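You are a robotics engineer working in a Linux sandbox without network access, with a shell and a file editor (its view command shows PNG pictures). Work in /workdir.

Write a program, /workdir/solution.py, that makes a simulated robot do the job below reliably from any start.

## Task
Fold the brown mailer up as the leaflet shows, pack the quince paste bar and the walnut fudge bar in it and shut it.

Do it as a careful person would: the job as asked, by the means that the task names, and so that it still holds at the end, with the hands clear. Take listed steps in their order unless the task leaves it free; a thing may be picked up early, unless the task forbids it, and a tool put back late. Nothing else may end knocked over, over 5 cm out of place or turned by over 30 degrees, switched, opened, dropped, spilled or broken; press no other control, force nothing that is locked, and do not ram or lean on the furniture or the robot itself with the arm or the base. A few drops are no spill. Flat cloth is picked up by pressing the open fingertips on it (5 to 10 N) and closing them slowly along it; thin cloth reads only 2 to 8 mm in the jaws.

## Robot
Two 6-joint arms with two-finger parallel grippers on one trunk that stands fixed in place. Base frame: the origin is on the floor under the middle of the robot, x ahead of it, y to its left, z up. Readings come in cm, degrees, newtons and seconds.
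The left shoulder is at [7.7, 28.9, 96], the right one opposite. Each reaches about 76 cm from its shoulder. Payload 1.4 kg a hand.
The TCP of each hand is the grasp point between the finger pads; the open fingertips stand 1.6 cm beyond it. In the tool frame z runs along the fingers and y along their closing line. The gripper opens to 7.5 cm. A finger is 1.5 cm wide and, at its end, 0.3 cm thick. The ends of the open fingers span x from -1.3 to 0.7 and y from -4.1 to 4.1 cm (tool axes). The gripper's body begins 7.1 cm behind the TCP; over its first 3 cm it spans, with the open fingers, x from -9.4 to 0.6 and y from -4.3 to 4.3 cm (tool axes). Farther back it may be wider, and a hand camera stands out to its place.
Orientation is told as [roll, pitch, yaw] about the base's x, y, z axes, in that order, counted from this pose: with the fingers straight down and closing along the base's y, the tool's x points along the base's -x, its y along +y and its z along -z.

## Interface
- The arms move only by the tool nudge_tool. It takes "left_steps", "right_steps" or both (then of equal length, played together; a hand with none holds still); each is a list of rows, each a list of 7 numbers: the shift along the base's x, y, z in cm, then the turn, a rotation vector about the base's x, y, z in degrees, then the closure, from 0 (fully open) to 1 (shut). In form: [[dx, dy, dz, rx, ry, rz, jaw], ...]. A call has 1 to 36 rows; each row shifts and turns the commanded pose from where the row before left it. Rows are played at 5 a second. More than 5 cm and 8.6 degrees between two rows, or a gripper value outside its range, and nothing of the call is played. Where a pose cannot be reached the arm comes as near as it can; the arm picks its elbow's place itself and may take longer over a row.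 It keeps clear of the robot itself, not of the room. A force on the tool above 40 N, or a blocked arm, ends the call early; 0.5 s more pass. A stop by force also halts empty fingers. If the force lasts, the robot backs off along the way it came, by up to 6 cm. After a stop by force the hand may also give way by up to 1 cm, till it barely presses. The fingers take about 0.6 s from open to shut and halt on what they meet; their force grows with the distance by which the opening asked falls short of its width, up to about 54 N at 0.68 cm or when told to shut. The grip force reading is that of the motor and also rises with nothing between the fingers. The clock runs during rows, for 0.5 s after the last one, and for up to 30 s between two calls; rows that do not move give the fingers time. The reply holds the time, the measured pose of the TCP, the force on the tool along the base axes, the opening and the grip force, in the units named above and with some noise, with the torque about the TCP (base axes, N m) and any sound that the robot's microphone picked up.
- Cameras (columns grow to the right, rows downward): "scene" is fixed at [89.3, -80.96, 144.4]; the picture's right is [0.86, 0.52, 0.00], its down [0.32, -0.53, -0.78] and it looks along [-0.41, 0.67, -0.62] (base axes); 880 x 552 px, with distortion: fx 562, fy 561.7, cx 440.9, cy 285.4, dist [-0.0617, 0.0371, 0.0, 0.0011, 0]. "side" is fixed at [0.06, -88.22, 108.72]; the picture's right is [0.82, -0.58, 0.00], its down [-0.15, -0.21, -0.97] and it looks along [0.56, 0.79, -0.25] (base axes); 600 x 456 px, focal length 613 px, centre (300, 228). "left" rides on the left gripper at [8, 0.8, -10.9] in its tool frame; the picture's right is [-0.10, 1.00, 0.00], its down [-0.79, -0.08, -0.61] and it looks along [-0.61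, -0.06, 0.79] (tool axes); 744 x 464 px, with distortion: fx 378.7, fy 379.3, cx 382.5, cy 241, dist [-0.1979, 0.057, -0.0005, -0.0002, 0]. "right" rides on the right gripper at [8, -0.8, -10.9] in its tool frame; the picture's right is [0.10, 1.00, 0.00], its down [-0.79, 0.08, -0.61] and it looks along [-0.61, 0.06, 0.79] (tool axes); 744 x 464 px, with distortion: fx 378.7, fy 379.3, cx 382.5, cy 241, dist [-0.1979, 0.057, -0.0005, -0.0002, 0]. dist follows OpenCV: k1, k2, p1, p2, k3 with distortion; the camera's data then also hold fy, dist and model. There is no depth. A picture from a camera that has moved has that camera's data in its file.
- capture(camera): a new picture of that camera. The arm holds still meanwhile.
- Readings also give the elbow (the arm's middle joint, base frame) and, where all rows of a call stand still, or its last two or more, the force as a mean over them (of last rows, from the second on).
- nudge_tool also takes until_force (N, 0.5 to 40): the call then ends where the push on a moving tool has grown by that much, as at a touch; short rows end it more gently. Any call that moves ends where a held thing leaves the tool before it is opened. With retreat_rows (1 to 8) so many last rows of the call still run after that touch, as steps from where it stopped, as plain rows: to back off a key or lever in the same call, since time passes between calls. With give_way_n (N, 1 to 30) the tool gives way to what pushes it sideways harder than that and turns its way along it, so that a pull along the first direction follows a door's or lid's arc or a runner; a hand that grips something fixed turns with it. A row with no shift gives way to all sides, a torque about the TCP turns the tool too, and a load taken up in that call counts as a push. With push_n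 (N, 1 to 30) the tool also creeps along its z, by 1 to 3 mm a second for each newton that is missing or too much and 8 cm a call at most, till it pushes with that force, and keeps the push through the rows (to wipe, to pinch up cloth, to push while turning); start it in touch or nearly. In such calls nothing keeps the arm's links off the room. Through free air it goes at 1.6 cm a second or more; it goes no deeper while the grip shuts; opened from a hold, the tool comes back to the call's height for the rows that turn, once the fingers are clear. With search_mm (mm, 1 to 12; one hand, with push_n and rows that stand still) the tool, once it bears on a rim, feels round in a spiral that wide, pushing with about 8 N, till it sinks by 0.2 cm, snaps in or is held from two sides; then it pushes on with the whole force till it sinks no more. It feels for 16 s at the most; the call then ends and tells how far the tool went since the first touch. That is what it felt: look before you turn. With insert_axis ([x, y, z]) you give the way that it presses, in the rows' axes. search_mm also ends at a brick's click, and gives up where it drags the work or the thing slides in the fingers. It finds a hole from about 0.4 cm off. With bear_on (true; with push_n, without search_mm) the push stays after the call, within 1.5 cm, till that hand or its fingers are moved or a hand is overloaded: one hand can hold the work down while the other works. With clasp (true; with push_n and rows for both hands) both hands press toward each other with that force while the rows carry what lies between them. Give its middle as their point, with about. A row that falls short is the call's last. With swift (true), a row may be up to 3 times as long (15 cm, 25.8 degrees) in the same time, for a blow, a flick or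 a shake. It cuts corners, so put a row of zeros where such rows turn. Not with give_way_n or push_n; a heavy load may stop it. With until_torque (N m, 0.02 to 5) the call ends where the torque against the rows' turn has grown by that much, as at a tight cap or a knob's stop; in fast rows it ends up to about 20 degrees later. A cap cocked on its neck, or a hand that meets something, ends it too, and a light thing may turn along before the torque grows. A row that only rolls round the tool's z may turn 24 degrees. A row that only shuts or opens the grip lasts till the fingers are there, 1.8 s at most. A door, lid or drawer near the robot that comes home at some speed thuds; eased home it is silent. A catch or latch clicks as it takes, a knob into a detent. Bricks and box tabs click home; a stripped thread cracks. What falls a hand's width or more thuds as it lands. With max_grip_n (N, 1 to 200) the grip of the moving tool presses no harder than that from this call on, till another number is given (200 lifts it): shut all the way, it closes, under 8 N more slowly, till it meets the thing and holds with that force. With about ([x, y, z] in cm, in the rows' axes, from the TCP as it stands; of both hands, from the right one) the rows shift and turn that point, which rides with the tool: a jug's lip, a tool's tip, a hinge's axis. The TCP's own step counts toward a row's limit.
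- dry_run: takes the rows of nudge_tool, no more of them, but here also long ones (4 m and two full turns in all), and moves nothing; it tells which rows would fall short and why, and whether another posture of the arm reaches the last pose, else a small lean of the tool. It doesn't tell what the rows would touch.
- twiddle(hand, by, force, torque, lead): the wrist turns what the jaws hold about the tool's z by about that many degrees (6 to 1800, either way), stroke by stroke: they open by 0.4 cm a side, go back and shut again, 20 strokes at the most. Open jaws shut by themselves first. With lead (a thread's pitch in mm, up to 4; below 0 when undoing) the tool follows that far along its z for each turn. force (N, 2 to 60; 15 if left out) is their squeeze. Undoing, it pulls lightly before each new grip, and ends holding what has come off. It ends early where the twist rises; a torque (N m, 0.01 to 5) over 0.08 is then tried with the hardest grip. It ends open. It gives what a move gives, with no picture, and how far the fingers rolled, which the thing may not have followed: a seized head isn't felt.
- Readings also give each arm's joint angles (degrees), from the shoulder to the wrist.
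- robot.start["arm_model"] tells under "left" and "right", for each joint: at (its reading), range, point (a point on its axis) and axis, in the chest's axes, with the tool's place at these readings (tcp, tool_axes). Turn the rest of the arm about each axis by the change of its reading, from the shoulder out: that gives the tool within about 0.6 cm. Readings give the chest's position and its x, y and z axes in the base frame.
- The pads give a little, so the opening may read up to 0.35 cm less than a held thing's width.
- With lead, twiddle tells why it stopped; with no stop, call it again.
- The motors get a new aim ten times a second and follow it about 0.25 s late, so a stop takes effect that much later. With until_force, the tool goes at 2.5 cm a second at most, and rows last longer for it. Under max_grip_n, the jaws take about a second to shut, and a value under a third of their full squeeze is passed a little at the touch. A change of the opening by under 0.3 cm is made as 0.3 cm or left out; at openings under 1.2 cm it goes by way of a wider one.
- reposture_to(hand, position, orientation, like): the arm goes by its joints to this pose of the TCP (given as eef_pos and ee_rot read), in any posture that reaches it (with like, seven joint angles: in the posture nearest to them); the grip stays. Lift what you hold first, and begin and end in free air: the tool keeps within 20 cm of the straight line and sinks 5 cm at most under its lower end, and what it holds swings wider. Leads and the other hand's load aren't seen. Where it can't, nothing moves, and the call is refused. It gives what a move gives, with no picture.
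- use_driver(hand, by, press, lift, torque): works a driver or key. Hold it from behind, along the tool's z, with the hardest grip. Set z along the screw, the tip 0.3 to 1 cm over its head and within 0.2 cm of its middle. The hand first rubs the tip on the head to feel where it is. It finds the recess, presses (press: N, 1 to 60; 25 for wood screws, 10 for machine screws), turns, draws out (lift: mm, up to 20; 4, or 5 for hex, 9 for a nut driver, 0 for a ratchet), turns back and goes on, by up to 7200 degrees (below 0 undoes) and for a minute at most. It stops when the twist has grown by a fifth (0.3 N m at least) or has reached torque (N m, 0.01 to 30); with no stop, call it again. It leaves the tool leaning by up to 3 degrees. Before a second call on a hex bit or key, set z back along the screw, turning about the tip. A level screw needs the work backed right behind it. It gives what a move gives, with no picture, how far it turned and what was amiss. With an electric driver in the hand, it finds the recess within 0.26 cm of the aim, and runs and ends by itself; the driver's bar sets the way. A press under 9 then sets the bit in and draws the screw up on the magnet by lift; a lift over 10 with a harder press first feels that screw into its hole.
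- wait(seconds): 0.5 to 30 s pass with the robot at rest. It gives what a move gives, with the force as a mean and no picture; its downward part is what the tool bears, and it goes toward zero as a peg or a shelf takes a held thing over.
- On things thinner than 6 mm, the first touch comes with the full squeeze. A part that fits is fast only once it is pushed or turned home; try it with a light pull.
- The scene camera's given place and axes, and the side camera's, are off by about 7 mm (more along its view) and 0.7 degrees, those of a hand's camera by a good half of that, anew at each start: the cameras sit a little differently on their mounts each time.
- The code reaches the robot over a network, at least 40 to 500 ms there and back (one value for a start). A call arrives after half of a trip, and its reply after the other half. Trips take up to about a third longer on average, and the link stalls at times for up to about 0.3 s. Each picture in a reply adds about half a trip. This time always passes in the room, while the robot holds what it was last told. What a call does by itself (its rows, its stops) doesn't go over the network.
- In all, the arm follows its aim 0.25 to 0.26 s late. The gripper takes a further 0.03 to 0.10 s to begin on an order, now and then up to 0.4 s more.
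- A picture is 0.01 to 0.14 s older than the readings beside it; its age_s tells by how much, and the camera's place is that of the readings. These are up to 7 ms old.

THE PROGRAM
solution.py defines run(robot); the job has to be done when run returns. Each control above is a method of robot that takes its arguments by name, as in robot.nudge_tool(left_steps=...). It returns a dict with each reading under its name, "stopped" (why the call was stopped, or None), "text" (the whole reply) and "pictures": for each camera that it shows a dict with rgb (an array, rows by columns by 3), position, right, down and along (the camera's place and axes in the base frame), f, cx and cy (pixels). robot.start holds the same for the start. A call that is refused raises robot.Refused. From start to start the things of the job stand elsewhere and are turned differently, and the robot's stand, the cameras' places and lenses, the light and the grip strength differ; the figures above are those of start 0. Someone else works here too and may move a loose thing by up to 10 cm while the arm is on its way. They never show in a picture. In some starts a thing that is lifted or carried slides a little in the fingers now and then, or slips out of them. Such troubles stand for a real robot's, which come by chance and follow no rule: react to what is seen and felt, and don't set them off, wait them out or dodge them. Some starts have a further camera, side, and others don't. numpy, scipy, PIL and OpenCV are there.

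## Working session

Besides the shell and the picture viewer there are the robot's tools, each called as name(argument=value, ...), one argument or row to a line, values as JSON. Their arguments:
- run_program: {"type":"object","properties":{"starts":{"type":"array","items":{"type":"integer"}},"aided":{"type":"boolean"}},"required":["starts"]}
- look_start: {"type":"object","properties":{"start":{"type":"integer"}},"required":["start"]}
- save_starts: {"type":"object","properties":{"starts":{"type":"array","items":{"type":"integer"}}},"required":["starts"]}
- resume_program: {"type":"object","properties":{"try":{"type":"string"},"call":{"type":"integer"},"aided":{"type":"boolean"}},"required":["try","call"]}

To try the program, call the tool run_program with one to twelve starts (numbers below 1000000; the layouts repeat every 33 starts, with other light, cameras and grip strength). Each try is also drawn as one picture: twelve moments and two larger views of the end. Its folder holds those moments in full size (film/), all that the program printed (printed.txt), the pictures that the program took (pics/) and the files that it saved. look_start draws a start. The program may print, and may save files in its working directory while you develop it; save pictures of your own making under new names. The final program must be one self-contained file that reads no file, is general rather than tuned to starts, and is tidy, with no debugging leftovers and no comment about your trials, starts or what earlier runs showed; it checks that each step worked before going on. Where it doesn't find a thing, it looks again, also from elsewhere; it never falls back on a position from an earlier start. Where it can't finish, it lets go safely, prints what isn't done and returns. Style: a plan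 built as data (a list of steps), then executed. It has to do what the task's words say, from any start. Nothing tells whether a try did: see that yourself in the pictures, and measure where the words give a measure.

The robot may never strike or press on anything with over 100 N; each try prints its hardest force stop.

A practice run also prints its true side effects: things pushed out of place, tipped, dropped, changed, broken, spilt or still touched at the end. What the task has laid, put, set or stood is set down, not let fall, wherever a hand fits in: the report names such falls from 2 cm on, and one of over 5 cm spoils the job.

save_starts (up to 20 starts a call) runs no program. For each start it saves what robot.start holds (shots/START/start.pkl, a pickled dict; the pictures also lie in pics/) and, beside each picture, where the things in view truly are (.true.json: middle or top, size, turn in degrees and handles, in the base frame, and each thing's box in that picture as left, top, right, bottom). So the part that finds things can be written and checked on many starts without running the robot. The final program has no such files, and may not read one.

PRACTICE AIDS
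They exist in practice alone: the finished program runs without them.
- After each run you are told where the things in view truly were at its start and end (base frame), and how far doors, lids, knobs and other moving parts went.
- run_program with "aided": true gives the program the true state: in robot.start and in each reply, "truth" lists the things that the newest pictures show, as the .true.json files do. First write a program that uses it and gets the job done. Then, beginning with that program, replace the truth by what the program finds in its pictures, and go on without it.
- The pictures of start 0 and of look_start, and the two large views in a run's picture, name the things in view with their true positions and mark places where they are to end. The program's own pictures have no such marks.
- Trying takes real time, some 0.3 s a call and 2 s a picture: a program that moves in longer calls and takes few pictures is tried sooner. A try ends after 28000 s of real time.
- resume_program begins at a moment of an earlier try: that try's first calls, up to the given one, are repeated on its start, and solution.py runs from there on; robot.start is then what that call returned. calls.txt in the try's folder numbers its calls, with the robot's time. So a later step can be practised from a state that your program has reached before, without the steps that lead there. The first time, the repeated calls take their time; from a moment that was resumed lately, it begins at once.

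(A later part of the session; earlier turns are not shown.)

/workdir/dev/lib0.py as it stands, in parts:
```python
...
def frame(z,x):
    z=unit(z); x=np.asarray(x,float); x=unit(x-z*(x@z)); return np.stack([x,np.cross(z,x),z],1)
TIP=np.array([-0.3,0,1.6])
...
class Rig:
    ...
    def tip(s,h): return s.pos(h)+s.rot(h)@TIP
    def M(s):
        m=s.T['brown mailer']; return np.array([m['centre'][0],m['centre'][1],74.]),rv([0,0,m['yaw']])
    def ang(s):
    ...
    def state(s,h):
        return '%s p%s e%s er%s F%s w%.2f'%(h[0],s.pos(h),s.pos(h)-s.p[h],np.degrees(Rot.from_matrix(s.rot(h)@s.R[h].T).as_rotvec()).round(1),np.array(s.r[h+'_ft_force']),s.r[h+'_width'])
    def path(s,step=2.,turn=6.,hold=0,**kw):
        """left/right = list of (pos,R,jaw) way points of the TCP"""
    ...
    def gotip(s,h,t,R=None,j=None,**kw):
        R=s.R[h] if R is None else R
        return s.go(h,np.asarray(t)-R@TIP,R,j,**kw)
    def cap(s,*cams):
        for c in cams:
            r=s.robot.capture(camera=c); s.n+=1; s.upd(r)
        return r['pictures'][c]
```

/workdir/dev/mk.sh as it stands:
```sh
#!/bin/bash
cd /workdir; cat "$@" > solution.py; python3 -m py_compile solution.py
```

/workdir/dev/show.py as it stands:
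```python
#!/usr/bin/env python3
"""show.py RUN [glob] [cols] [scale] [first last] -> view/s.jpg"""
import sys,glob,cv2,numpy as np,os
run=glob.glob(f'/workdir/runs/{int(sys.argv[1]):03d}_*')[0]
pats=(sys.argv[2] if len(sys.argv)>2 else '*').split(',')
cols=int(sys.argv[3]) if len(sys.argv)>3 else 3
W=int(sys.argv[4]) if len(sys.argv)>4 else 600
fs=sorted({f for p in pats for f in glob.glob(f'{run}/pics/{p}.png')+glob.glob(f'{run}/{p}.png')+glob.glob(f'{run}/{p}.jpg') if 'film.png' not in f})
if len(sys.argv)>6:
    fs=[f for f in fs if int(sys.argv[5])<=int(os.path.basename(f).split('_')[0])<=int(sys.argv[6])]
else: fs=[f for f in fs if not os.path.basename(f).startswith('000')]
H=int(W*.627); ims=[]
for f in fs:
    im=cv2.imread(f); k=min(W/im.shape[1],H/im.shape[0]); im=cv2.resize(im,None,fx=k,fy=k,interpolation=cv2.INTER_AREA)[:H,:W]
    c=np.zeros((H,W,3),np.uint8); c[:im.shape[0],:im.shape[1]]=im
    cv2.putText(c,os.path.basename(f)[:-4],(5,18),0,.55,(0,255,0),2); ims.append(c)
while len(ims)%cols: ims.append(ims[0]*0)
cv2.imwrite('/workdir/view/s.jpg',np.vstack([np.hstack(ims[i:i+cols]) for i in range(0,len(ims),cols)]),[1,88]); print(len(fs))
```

View /workdir/view/s.jpg

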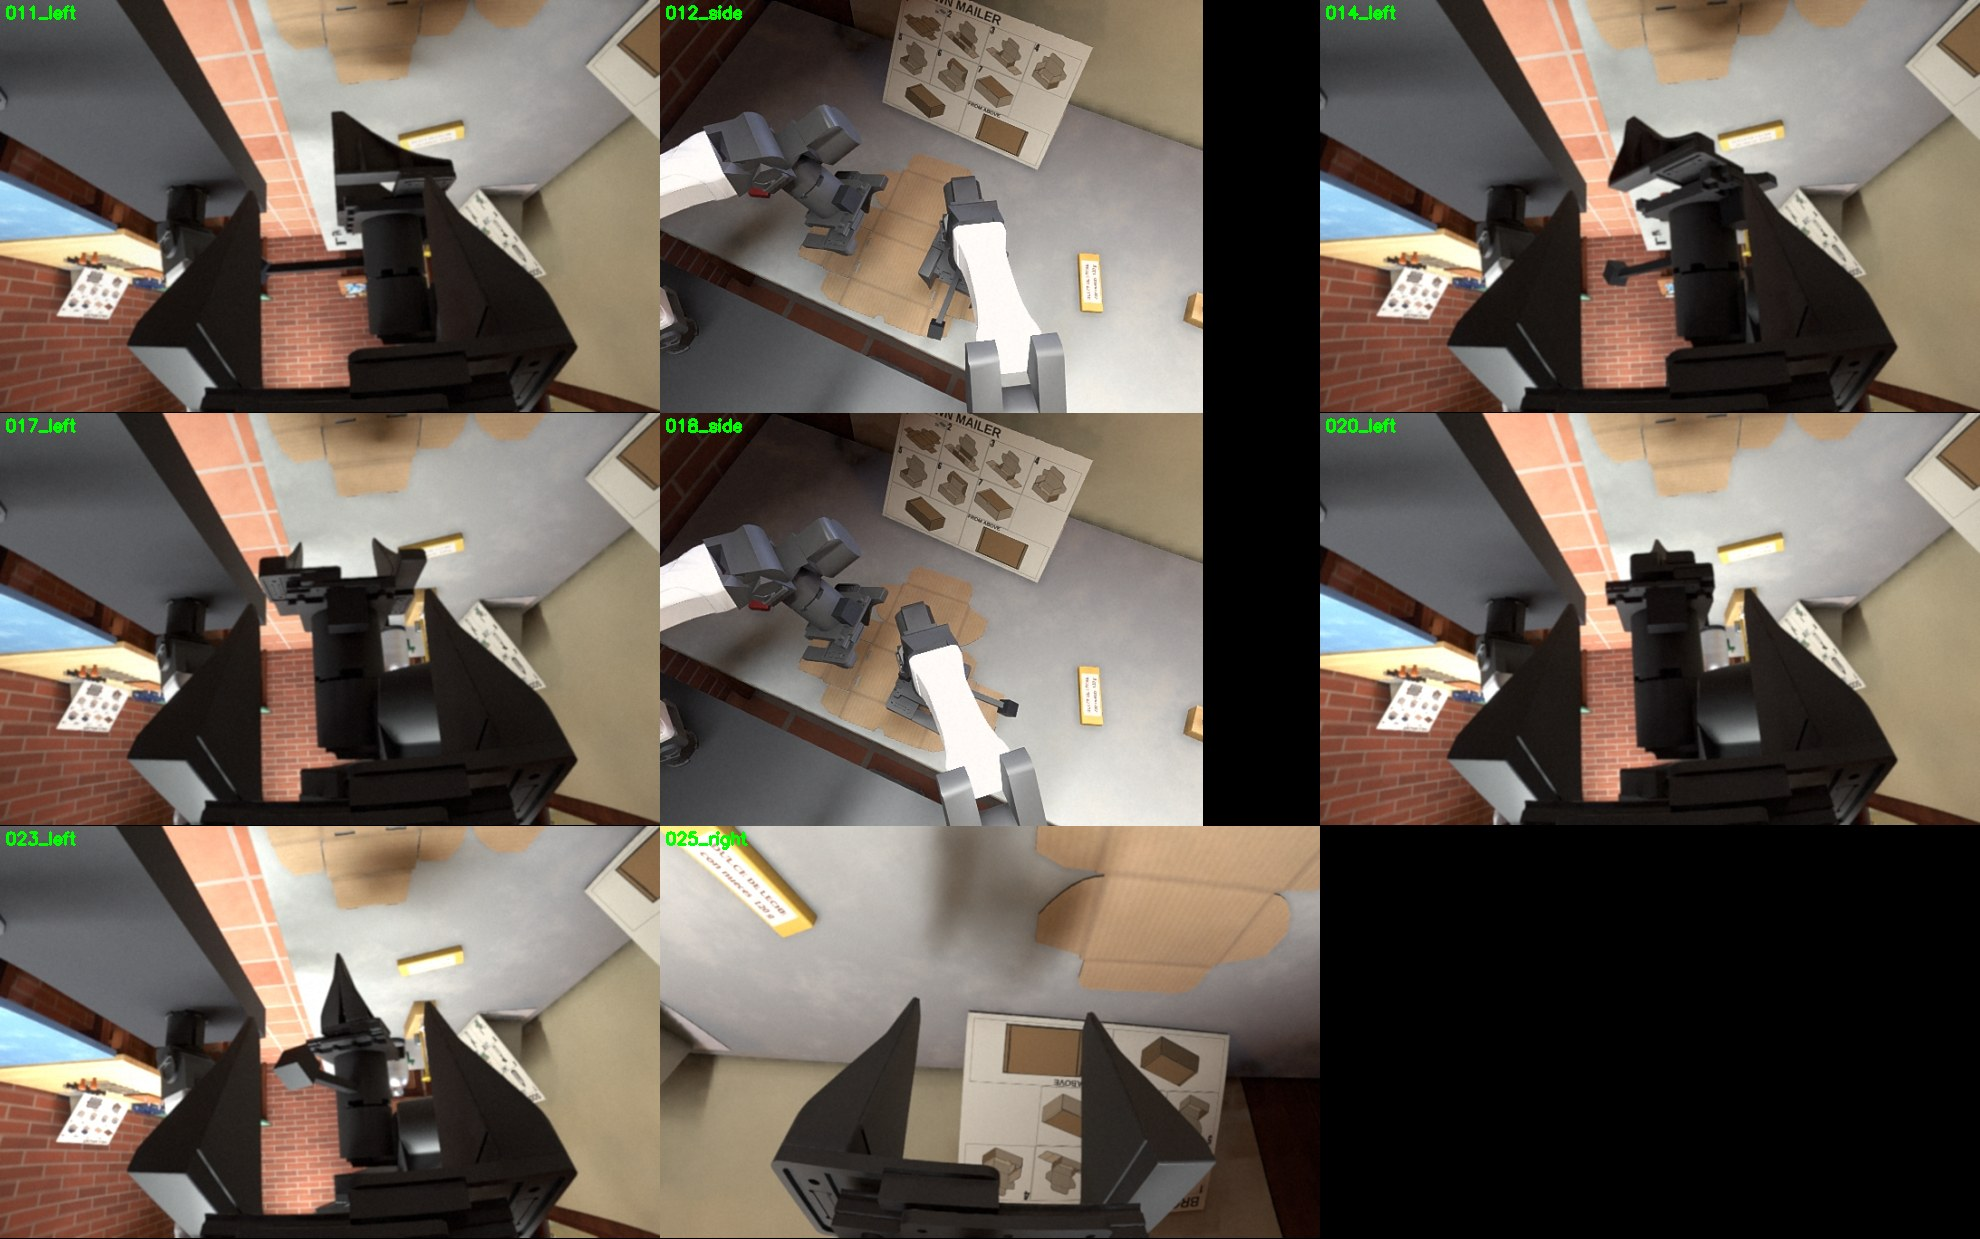

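```bash
cd /workdir; cat > dev/e2.py <<'E'
def run(robot):
    g=Rig(robot)
    c,Rm=g.M()
    W=lambda u,v,z: c+Rm@np.array([u,v,z],float)
    D=lambda u,v,z: Rm@np.array([u,v,z],float)
    # holder: left, leaning to the left
    Rl=frame(D(0.5,0,-1),D(0,-1,0))
    Rl=frame(D(0.35,0,-1),D(1,0,0)) if 0 else Rl
    Rr=frame(D(-0.2,0.45,-1),D(1,0,0))
    g.path(left=[(W(-6,2,10)-Rl@TIP,Rl,1)],right=[(W(5,-13.5,10)-Rr@TIP,Rr,1)])
    print(g.state('left'),'\n',g.state('right'))
    g.gotip('left',W(-6,2,1.5))
    for z in (1.0,0.6,0.3,0,-0.3,-0.6,-0.9,-1.2):
        g.gotip('left',W(-6,2,z),hold=2); print(z,g.state('left'),g.tip('left'),g.r['left_mean force'])
    g.gotip('right',W(5,-12.6,1.5))
    for z in (1.0,0.6,0.3,0,-0.3):
        g.gotip('right',W(5,-12.6,z),hold=2); print(z,g.state('right'),g.tip('right'),g.r['right_mean force'])
    g.cap('right','scene','side')
    for v in (-12.2,-11.9,-11.6,-11.3,-11.0):
        g.gotip('right',W(5,v,-0.1),hold=2); print(v,g.state('right'),Rm.T@(g.tip('right')-c),g.r['right_mean force'],g.ang())
    g.cap('right','scene')
    for a in (5,10,15,20,30):
        r=5.3; g.gotip('right',W(5,-5.65-r*np.cos(np.radians(a)),r*np.sin(np.radians(a))),hold=2); print(a,g.state('right'),Rm.T@(g.tip('right')-c),g.r['right_mean force'],g.ang())
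    g.cap('right','scene')
E
dev/mk.sh dev/lib0.py dev/e2.py
```

```text
(no output)
```

run_program(
  starts=[16],
  aided=true,
)

```text
start 16: the program crashed; ended at 20 s after 12 calls; force stops 0; side effects: sweets box is still touched; picture: runs/005_start16/film.png
truly, at the start (base frame, cm): brown mailer middle [36.1, 1.1, 74.1], turned -87.0 degrees; quince paste bar middle [44.4, 39.8, 74.9], turned -162.0 degrees; brown mailer inside top [36.5, 1.2, 74.3], turned -87.0 degrees; walnut fudge bar middle [49.6, -37.0, 74.8], turned 20.0 degrees; brown mailer left outer wall middle [35.4, 13.5, 74.1], turned to -0.0 degrees (shut 90.0, open 0.0); brown mailer left front ear middle [26.9, 12.1, 74.1], turned to -0.0 degrees (shut 90.0, open 0.0); brown mailer left wall top middle [35.2, 16.9, 74.1], turned to 0.0 degrees (shut 90.0, open 0.0); brown mailer left inner wall middle [35.0, 20.2, 74.1], turned to 0.0 degrees (shut 90.0, open 0.0); brown mailer right front ear middle [28.2, -10.9, 74.1], turned to -0.0 degrees (shut 90.0, open 0.0); brown mailer right wall top middle [37.1, -14.6, 74.1], turned to 0.0 degrees (shut 90.0, open 0.0); brown mailer front wall middle [27.4, 0.6, 74.1], turned to 0.0 degrees (shut 90.0, open 0.0); brown mailer right outer wall middle [36.8, -11.2, 74.1], turned to -0.0 degrees (shut 90.0, open 0.0); brown mailer right inner wall middle [37.3, -17.9, 74.1], turned to 0.0 degrees (shut 90.0, open 0.0); brown mailer left back ear middle [44.0, 13.1, 74.1], turned to 0.0 degrees (shut 90.0, open 0.0); brown mailer back wall middle [44.8, 1.7, 74.1], turned to -0.0 degrees (shut 90.0, open 0.0); brown mailer right back ear middle [45.3, -9.8, 74.1], turned to 0.0 degrees (shut 90.0, open 0.0)
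truly, at the end (base frame, cm): brown mailer middle [36.1, 1.1, 74.1], turned -87.0 degrees; quince paste bar middle [44.4, 39.8, 74.9], turned -162.0 degrees; brown mailer inside top [36.5, 1.1, 74.3], turned -87.0 degrees; walnut fudge bar middle [49.6, -37.0, 74.8], turned 20.0 degrees; brown mailer left outer wall middle [35.4, 13.5, 74.2], turned to 0.0 degrees (shut 90.0, open 0.0); brown mailer left back ear middle [44.0, 13.1, 74.2], turned to 0.0 degrees (shut 90.0, open 0.0); brown mailer left wall top middle [35.2, 16.9, 74.2], turned to -0.0 degrees (shut 90.0, open 0.0); brown mailer back wall middle [44.8, 1.6, 74.1], turned to 0.0 degrees (shut 90.0, open 0.0); brown mailer front wall middle [27.5, 0.6, 74.2], turned to 0.0 degrees (shut 90.0, open 0.0); brown mailer right front ear middle [28.3, -10.9, 74.2], turned to 0.0 degrees (shut 90.0, open 0.0); brown mailer left front ear middle [26.9, 12.1, 74.2], turned to 0.0 degrees (shut 90.0, open 0.0); brown mailer left inner wall middle [35.0, 20.2, 74.2], turned to -0.0 degrees (shut 90.0, open 0.0); brown mailer left lid wing middle [52.8, 12.6, 74.2], turned to 0.0 degrees (shut 90.0, open 0.0); brown mailer lid middle [53.3, 2.2, 74.1], turned to -0.0 degrees (shut 90.0, open 0.0); brown mailer right outer wall middle [36.9, -11.3, 74.1], turned to -0.0 degrees (shut 90.0, open 0.0); brown mailer right wall top middle [37.1, -14.6, 74.1], turned to 0.0 degrees (shut 90.0, open 0.0)
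truly, parts that move: brown mailer left outer wall turns from 90 (shut) to 0 (open) degrees: -0 at the start, -0 to -0 on the way, 0 at the end; brown mailer left front ear turns from 90 (shut) to 0 (open) degrees: -0 at the start, -0 to -0 on the way, 0 at the end; brown mailer left wall top turns from 90 (shut) to 0 (open) degrees: 0 at the start, 0 to 0 on the way, -0 at the end; brown mailer left inner wall turns from 90 (shut) to 0 (open) degrees: 0 at the start, 0 to 0 on the way, -0 at the end; brown mailer right front ear turns from 90 (shut) to 0 (open) degrees: -0 at the start, -0 to -0 on the way, 0 at the end; brown mailer right wall top turns from 90 (shut) to 0 (open) degrees: 0 at the start, 0 to 0 on the way, 0 at the end; brown mailer front wall turns from 90 (shut) to 0 (open) degrees: 0 at the start, 0 to 0 on the way, 0 at the end; brown mailer right outer wall turns from 90 (shut) to 0 (open) degrees: -0 at the start, -0 to -0 on the way, -0 at the end
l p[37.62  7.87 85.82] e[ 0.17 -0.03  0.39] er[ 0.2 -0.5 -0.1] F[-0.6  0.3  0.5] w0.00 
 r p[22.4  -5.01 85.53] e[0.11 0.2  0.14] er[ 0.7  0.2 -0.5] F[-0.6  0.   1.5] w0.00
1.0 l p[37.61  7.84 76.81] e[ 0.16 -0.06  0.38] er[ 0.2 -0.5 -0.1] F[ 0.6 -1.3  0.4] w0.00 [37.96  7.15 75.38] [0.19, -0.14, 1.22]
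0.6 l p[37.6   7.82 76.37] e[ 0.15 -0.08  0.34] er[ 0.2 -0.4 -0.1] F[-0.3  0.3  1.1] w0.00 [37.95  7.13 74.94] [-0.99, -0.03, 0.54]
0.3 l p[37.6   7.82 76.05] e[ 0.15 -0.08  0.32] er[ 0.2 -0.4 -0.1] F[-0.6  1.2  1.1] w0.00 [37.95  7.13 74.62] [-0.92, 0.11, 1.1]
0 l p[37.65  7.82 75.84] e[ 0.2  -0.08  0.41] er[ 0.2 -0.5 -0.1] F[0.9 0.3 1.4] w0.00 [38.    7.13 74.41] [0.38, 0.02, 1.54]
-0.3 l p[37.66  7.83 75.82] e[ 0.21 -0.07  0.69] er[ 0.1 -0.5 -0.1] F[0.5 1.1 2.3] w0.00 [38.01  7.13 74.39] [-0.2, 0.5, 2.28]
-0.6 l p[37.65  7.8  75.78] e[ 0.2  -0.1   0.95] er[-0.3 -0.2 -0. ] F[-0.7  1.9  4.8] w0.00 [37.99  7.09 74.35] [-1.65, 1.39, 4.9]
-0.9 l p[37.61  7.74 75.75] e[ 0.16 -0.16  1.22] er[-0.5 -0.1 -0.1] F[-1.5  1.7  6.6] w0.00 [37.95  7.03 74.33] [-1.84, 2.16, 6.43]
-1.2 l p[37.59  7.69 75.74] e[ 0.14 -0.21  1.51] er[-1.   0.1 -0.1] F[-0.6  2.6  6.7] w0.00 [37.92  6.96 74.32] [-1.7, 2.29, 7.4]
  EXTRA {'right hand out of reach, approached as far as the arm can': "row 3 (row 3: the arm would meet the robot's body; short by 0.8 cm and 0.0 degrees)"}
  EXTRA {'right hand out of reach, approached as far as the arm can': "row 1 (row 1: the arm would meet the robot's body; short by 0.4 cm and 0.0 degrees)"}
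Traceback (most recent call last):
  File "solution.py", line 90, in run
    g.gotip('right',W(5,-12.6,z),hold=2); print(z,g.state('right'),g.tip('right'),g.r['right_mean force'])
                                                                                  ~~~^^^^^^^^^^^^^^^^^^^^
KeyError: 'right_mean force'
```

```bash
cd /workdir; cat runs/005*/printed.txt | head -24; dev/show.py 5 '*' 3 660
```

```text
l p[37.62  7.87 85.82] e[ 0.17 -0.03  0.39] er[ 0.2 -0.5 -0.1] F[-0.6  0.3  0.5] w0.00 
 r p[22.4  -5.01 85.53] e[0.11 0.2  0.14] er[ 0.7  0.2 -0.5] F[-0.6  0.   1.5] w0.00
1.0 l p[37.61  7.84 76.81] e[ 0.16 -0.06  0.38] er[ 0.2 -0.5 -0.1] F[ 0.6 -1.3  0.4] w0.00 [37.96  7.15 75.38] [0.19, -0.14, 1.22]
0.6 l p[37.6   7.82 76.37] e[ 0.15 -0.08  0.34] er[ 0.2 -0.4 -0.1] F[-0.3  0.3  1.1] w0.00 [37.95  7.13 74.94] [-0.99, -0.03, 0.54]
0.3 l p[37.6   7.82 76.05] e[ 0.15 -0.08  0.32] er[ 0.2 -0.4 -0.1] F[-0.6  1.2  1.1] w0.00 [37.95  7.13 74.62] [-0.92, 0.11, 1.1]
0 l p[37.65  7.82 75.84] e[ 0.2  -0.08  0.41] er[ 0.2 -0.5 -0.1] F[0.9 0.3 1.4] w0.00 [38.    7.13 74.41] [0.38, 0.02, 1.54]
-0.3 l p[37.66  7.83 75.82] e[ 0.21 -0.07  0.69] er[ 0.1 -0.5 -0.1] F[0.5 1.1 2.3] w0.00 [38.01  7.13 74.39] [-0.2, 0.5, 2.28]
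-0.6 l p[37.65  7.8  75.78] e[ 0.2  -0.1   0.95] er[-0.3 -0.2 -0. ] F[-0.7  1.9  4.8] w0.00 [37.99  7.09 74.35] [-1.65, 1.39, 4.9]
-0.9 l p[37.61  7.74 75.75] e[ 0.16 -0.16  1.22] er[-0.5 -0.1 -0.1] F[-1.5  1.7  6.6] w0.00 [37.95  7.03 74.33] [-1.84, 2.16, 6.43]
-1.2 l p[37.59  7.69 75.74] e[ 0.14 -0.21  1.51] er[-1.   0.1 -0.1] F[-0.6  2.6  6.7] w0.00 [37.92  6.96 74.32] [-1.7, 2.29, 7.4]
  EXTRA {'right hand out of reach, approached as far as the arm can': "row 3 (row 3: the arm would meet the robot's body; short by 0.8 cm and 0.0 degrees)"}
  EXTRA {'right hand out of reach, approached as far as the arm can': "row 1 (row 1: the arm would meet the robot's body; short by 0.4 cm and 0.0 degrees)"}
Traceback (most recent call last):
  File "solution.py", line 90, in run
    g.gotip('right',W(5,-12.6,z),hold=2); print(z,g.state('right'),g.tip('right'),g.r['right_mean force'])
                                                                                  ~~~^^^^^^^^^^^^^^^^^^^^
KeyError: 'right_mean force'Traceback (most recent call last):
  File "/workdir/dev/show.py", line 18, in <module>
    cv2.imwrite('/workdir/view/s.jpg',np.vstack([np.hstack(ims[i:i+cols]) for i in range(0,len(ims),cols)]),[1,88]); print(len(fs))
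                                      ~~~~~~~~~^^^^^^^^^^^^^^^^^^^^^^^^^^^^^^^^^^^^^^^^^^^^^^^^^^^^^^^^^^^^
    return _nx.concatenate(arrs, 0, dtype=dtype, casting=casting)
           ~~~~~~~~~~~~~~~^^^^^^^^^^^^^^^^^^^^^^^^^^^^^^^^^^^^^^^
ValueError: need at least one array to concatenate
```

View /workdir/view/s.jpg

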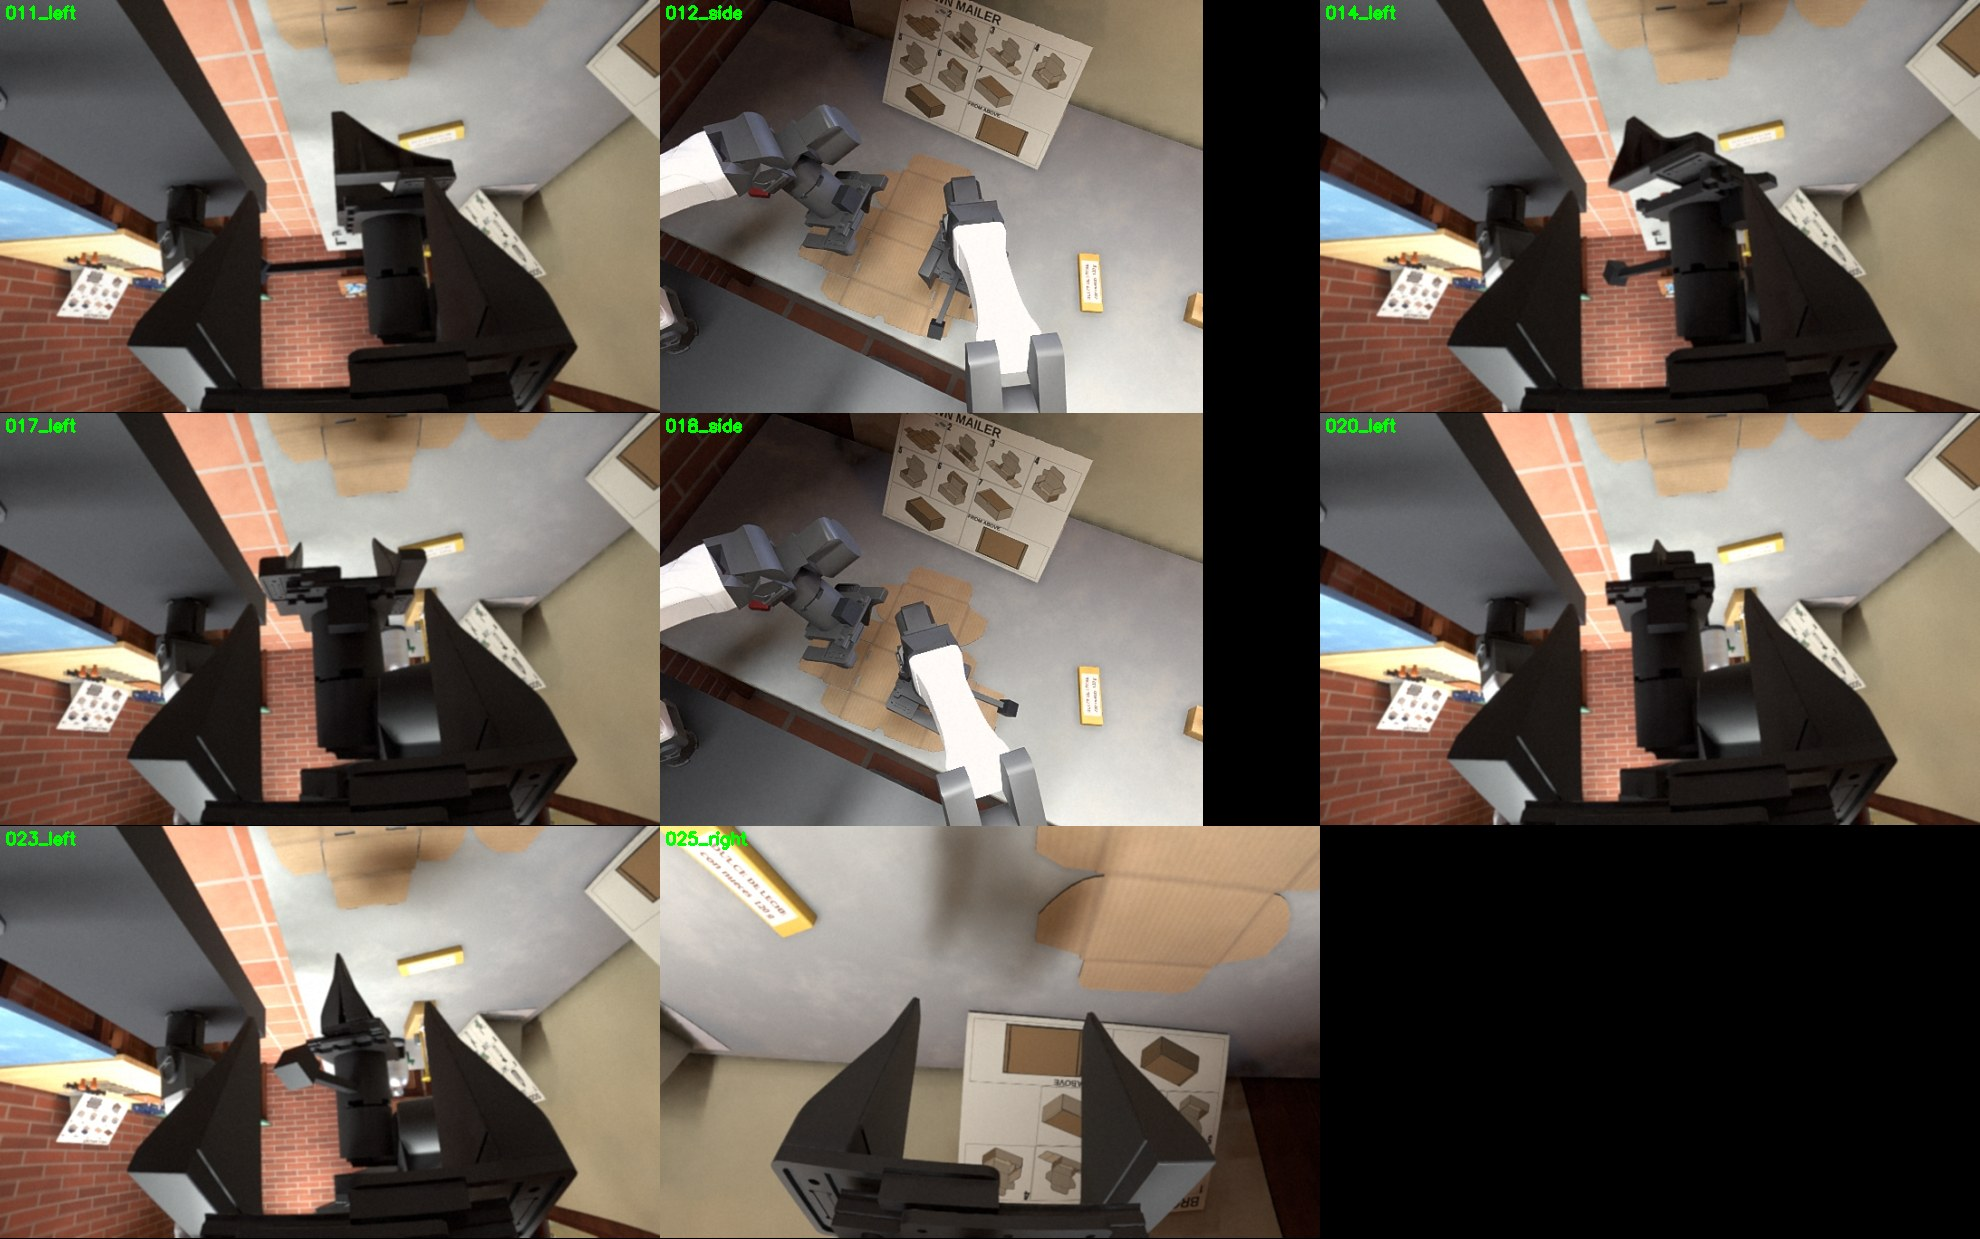

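```bash
cd /workdir
sed -i "s/g.r\['right_mean force'\]/g.r.get('right_mean force')/g; s/for z in (1.0,0.6,0.3,0,-0.3,-0.6,-0.9,-1.2):/for z in (0,-1.5):/; s/for z in (1.0,0.6,0.3,0,-0.3):/for z in (0.3,0,-0.3,-0.6):/; s/W(5,v,-0.1)/W(5,v,-0.3)/; s/(-12.2,-11.9,-11.6,-11.3,-11.0)/(-12.2,-11.8,-11.4,-11.0,-10.6)/; s/r=5.3/r=5.0/" dev/e2.py; dev/mk.sh dev/lib0.py dev/e2.py
```

```text
(no output)
```

run_program(
  starts=[30],
  aided=true,
)

```text
start 30: the program ran to its end; ended at 34 s after 26 calls; force stops 0; side effects: sweets box is still touched; picture: runs/006_start30/film.png
truly, at the start (base frame, cm): brown mailer middle [41.5, 4.7, 74.1], turned -96.0 degrees; quince paste bar middle [42.7, 35.6, 74.9], turned -150.0 degrees; brown mailer inside top [41.9, 4.7, 74.3], turned -96.0 degrees; walnut fudge bar middle [43.7, -32.4, 74.8], turned -103.0 degrees; brown mailer right front ear middle [31.8, -5.8, 74.1], turned to -0.0 degrees (shut 90.0, open 0.0); brown mailer right wall top middle [39.8, -11.0, 74.1], turned to 0.0 degrees (shut 90.0, open 0.0); brown mailer right inner wall middle [39.5, -14.3, 74.1], turned to 0.0 degrees (shut 90.0, open 0.0); brown mailer right outer wall middle [40.2, -7.6, 74.1], turned to -0.0 degrees (shut 90.0, open 0.0); brown mailer left front ear middle [34.2, 17.1, 74.1], turned to -0.0 degrees (shut 90.0, open 0.0); brown mailer front wall middle [32.9, 5.7, 74.1], turned to 0.0 degrees (shut 90.0, open 0.0); brown mailer right back ear middle [48.8, -7.6, 74.1], turned to 0.0 degrees (shut 90.0, open 0.0); brown mailer left outer wall middle [42.8, 17.1, 74.1], turned to -0.0 degrees (shut 90.0, open 0.0); brown mailer left wall top middle [43.2, 20.4, 74.1], turned to 0.0 degrees (shut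 90.0, open 0.0); brown mailer left inner wall middle [43.5, 23.7, 74.1], turned to 0.0 degrees (shut 90.0, open 0.0); brown mailer back wall middle [50.2, 3.8, 74.1], turned to -0.0 degrees (shut 90.0, open 0.0); brown mailer left back ear middle [51.3, 15.3, 74.1], turned to 0.0 degrees (shut 90.0, open 0.0)
truly, at the end (base frame, cm): brown mailer middle [41.6, 4.7, 74.1], turned -96.0 degrees; quince paste bar middle [42.7, 35.6, 74.9], turned -150.0 degrees; brown mailer inside top [42.0, 4.6, 74.3], turned -96.0 degrees; walnut fudge bar middle [43.7, -32.4, 74.8], turned -103.0 degrees; brown mailer left outer wall middle [42.9, 17.0, 74.2], turned to 0.0 degrees (shut 90.0, open 0.0); brown mailer front wall middle [32.9, 5.6, 74.2], turned to 0.0 degrees (shut 90.0, open 0.0); brown mailer right front ear middle [31.8, -5.8, 74.2], turned to 0.0 degrees (shut 90.0, open 0.0); brown mailer left back ear middle [51.3, 15.2, 74.2], turned to 0.0 degrees (shut 90.0, open 0.0); brown mailer left wall top middle [43.2, 20.4, 74.2], turned to -0.0 degrees (shut 90.0, open 0.0); brown mailer back wall middle [50.2, 3.7, 74.1], turned to 0.0 degrees (shut 90.0, open 0.0); brown mailer left front ear middle [34.3, 17.0, 74.2], turned to -0.0 degrees (shut 90.0, open 0.0); brown mailer left inner wall middle [43.6, 23.7, 74.2], turned to -0.0 degrees (shut 90.0, open 0.0); brown mailer right outer wall middle [40.2, -7.7, 74.1], turned to -0.0 degrees (shut 90.0, open 0.0); brown mailer left lid wing middle [59.9, 13.2, 74.2], turned to 0.0 degrees (shut 90.0, open 0.0); brown mailer right wall top middle [39.9, -11.0, 74.1], turned to 0.0 degrees (shut 90.0, open 0.0); brown mailer lid middle [58.7, 2.8, 74.1], turned to 0.0 degrees (shut 90.0, open 0.0)
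truly, parts that move: brown mailer right front ear turns from 90 (shut) to 0 (open) degrees: -0 at the start, -0 to -0 on the way, 0 at the end; brown mailer right wall top turns from 90 (shut) to 0 (open) degrees: 0 at the start, 0 to 0 on the way, 0 at the end; brown mailer right inner wall turns from 90 (shut) to 0 (open) degrees: 0 at the start, 0 to 0 on the way, 0 at the end; brown mailer right outer wall turns from 90 (shut) to 0 (open) degrees: -0 at the start, -0 to -0 on the way, -0 at the end; brown mailer left front ear turns from 90 (shut) to 0 (open) degrees: -0 at the start, -0 to -0 on the way, -0 at the end; brown mailer front wall turns from 90 (shut) to 0 (open) degrees: 0 at the start, 0 to 0 on the way, 0 at the end; brown mailer right back ear turns from 90 (shut) to 0 (open) degrees: 0 at the start, 0 to 0 on the way, 0 at the end; brown mailer left outer wall turns from 90 (shut) to 0 (open) degrees: -0 at the start, -0 to -0 on the way, 0 at the end
0.2  0.2] F[-2.7  0.4 -0.5] w0.00 
 r p[26.95  0.81 85.83] e[0.08 0.19 0.44] er[ 0.8  0.1 -0.5] F[0.5 0.8 1. ] w0.00
0 l p[43.9  11.29 75.75] e[0.01 0.09 0.32] er[ 0.5 -0.3  0.2] F[-1.  -0.4  0.5] w0.00 [44.13 10.56 74.31] [-2.3, 0.29, 0.97]
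-1.5 l p[43.86 11.1  75.61] e[-0.03 -0.1   1.68] er[-0.4  0.1  0.2] F[-2.4  2.3  5.2] w0.00 [44.08 10.35 74.18] [-3.36, 2.28, 5.96]
0.3 r p[27.9   0.79 76.18] e[0.13 0.26 0.49] er[ 0.4 -0.4 -0.3] F[-0.7 -0.2  0.7] w0.00 [28.59  1.31 74.8 ] [-0.21, -0.02, 0.84]
0 r p[27.86  0.71 75.78] e[0.09 0.18 0.39] er[ 0.2 -0.3 -0.2] F[ 0.  -0.8  0.7] w0.00 [28.55  1.23 74.4 ] [-0.47, -0.53, 0.98]
-0.3 r p[27.91  0.8  75.6 ] e[0.14 0.27 0.51] er[ 0.5 -0.4 -0.3] F[-0.3 -0.1  1.3] w0.00 [28.6   1.32 74.22] [-0.43, 0.01, 1.24]
-0.6 r p[27.91  0.8  75.59] e[0.14 0.27 0.8 ] er[ 0.5 -0.4 -0.3] F[-0.7 -0.3  4.2] w0.00 [28.6   1.32 74.21] [-1.11, -0.55, 3.99]
-12.2 r p[27.94  0.79 75.59] e[-0.22  0.3   0.5 ] er[ 0.4 -0.4 -0.1] F[-2.7 -1.3  3.3] w0.00 [  4.71 -12.44   0.21] [-2.32, -0.48, 2.91] M[41.6, 4.7, 74.1] y-96 t0 
-11.8 r p[27.98  0.85 75.62] e[-0.58  0.4   0.53] er[ 0.3 -0.1  0.3] F[-3.7 -2.1  5.2] w0.00 [  4.65 -12.42   0.24] [-4.31, -0.96, 5.16] M[41.6, 4.7, 74.1] y-96 t0 
-11.4 r p[28.01  0.85 75.62] e[-0.95  0.44  0.53] er[0.1 0.2 0.6] F[-6.1 -0.6  7.8] w0.00 [  4.65 -12.4    0.23] [-5.96, -0.79, 7.37] M[41.6, 4.7, 74.1] y-96 t0 
-11.0 r p[28.03  0.83 75.6 ] e[-1.33  0.47  0.51] er[0.1 1.2 0.9] F[-6.2 -0.6  6.4] w0.00 [  4.67 -12.41   0.2 ] [-6.61, -0.72, 6.95] M[41.6, 4.7, 74.1] y-96 t0 
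-10.6 r p[28.07  0.82 75.6 ] e[-1.68  0.5   0.51] er[0.2 2.1 1.1] F[-8.7 -0.6  8.6] w0.00 [  4.67 -12.39   0.19] [-8.04, -0.68, 8.76] M[41.6, 4.7, 74.1] y-96 t0 
5 r p[28.08  0.82 75.62] e[-1.64  0.5  -0.2 ] er[0.3 2.2 1.1] F[-5.7  0.7  4.2] w0.00 [  4.67 -12.38   0.21] [-6.2, 0.4, 4.04] M[41.6, 4.7, 74.1] y-96 t0 
10 r p[28.14  0.82 75.68] e[-1.64  0.5  -0.57] er[0.6 2.9 1.1] F[-5.2  1.   0.6] w0.00 [  4.66 -12.34   0.27] [-4.72, 0.97, 1.69] M[41.6, 4.7, 74.1] y-96 t0 
15 r p[29.44 -0.07 75.95] e[-0.43 -0.38 -0.73] er[-0.5  1.3 -0.2] F[ 1.  -0.3 -1.3] w0.00 [  5.44 -10.9    0.54] [0.0, 0.22, -1.5] M[41.6, 4.7, 74.1] y-96 t0 
20 r p[29.59  0.12 76.33] e[-0.41 -0.18 -0.77] er[-0.3  1.1 -0. ] F[-0.5  0.2 -1.3] w0.00 [  5.23 -10.77   0.93] [0.14, 0.17, -1.17] M[41.6, 4.7, 74.1] y-96 t0 
30 r p[29.93 -0.02 77.26] e[-0.44 -0.28 -0.63] er[-0.3  0.9  0.1] F[ 0.   0.9 -0.8] w0.00 [  5.33 -10.41   1.86] [-0.09, 0.26, -1.16] M[41.6, 4.7, 74.1] y-96 t0
```

```bash
cd /workdir; dev/show.py 6 '*' 3 660
```

```text
7
```

View /workdir/view/s.jpg

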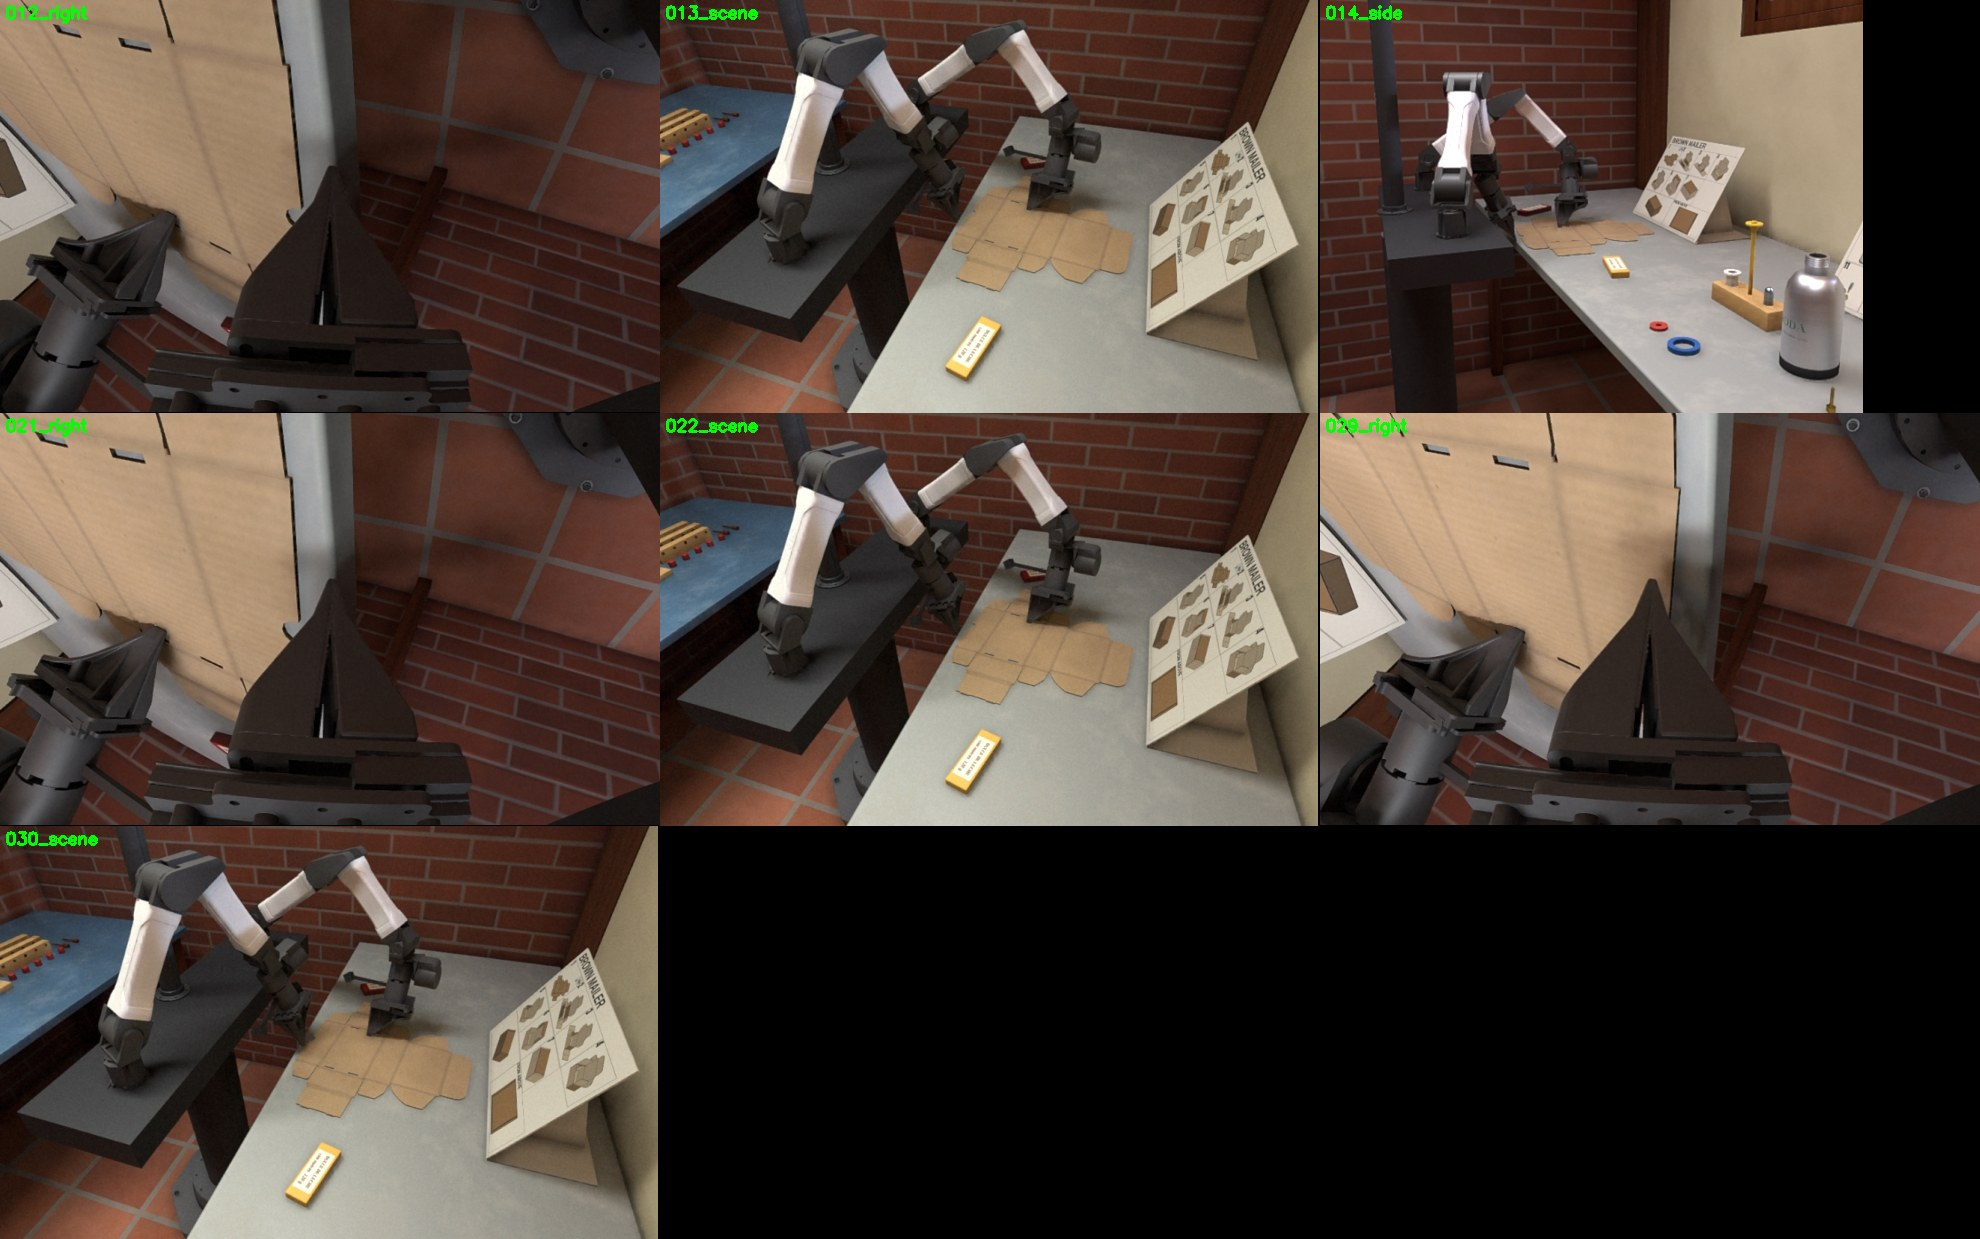

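```bash
cd /workdir; cat > dev/e2.py <<'E'
def run(robot):
    g=Rig(robot)
    c,Rm=g.M()
    W=lambda u,v,z: c+Rm@np.array([u,v,z],float)
    D=lambda u,v,z: Rm@np.array([u,v,z],float)
    def rep(t,h='right'): print(t,Rm.T@(g.tip(h)-c),np.array(g.r[h+'_ft_force']),g.ang())
    Rl=frame(D(0.5,0,-1),D(0,-1,0))
    Rr=frame(D(-0.2,0.45,-1),D(1,0,0))
    g.path(left=[(W(-6,2,10)-Rl@TIP,Rl,1)],right=[(W(5,-12.5,10)-Rr@TIP,Rr,1)])
    g.gotip('left',W(-6,3.5,1.5)); g.gotip('left',W(-6,3.5,-1.5))
    g.gotip('right',W(5,-12.4,1.5)); g.gotip('right',W(5,-12.4,-0.6)); rep('down')
    for v in (2.5,1.5,1.0):
        g.gotip('left',W(-6,v,-1.5)); rep('drag','left'); rep('  r')
    g.cap('right')
    g.gotip('right',W(5,-11.6,-0.4)); rep('push')
    for a in (5,10,15,20,30):
        r=6.0; g.gotip('right',W(5,-5.65-r*np.cos(np.radians(a)),r*np.sin(np.radians(a)))); rep(a)
    g.cap('right','scene')
E
dev/mk.sh dev/lib0.py dev/e2.py
```

```text
(no output)
```

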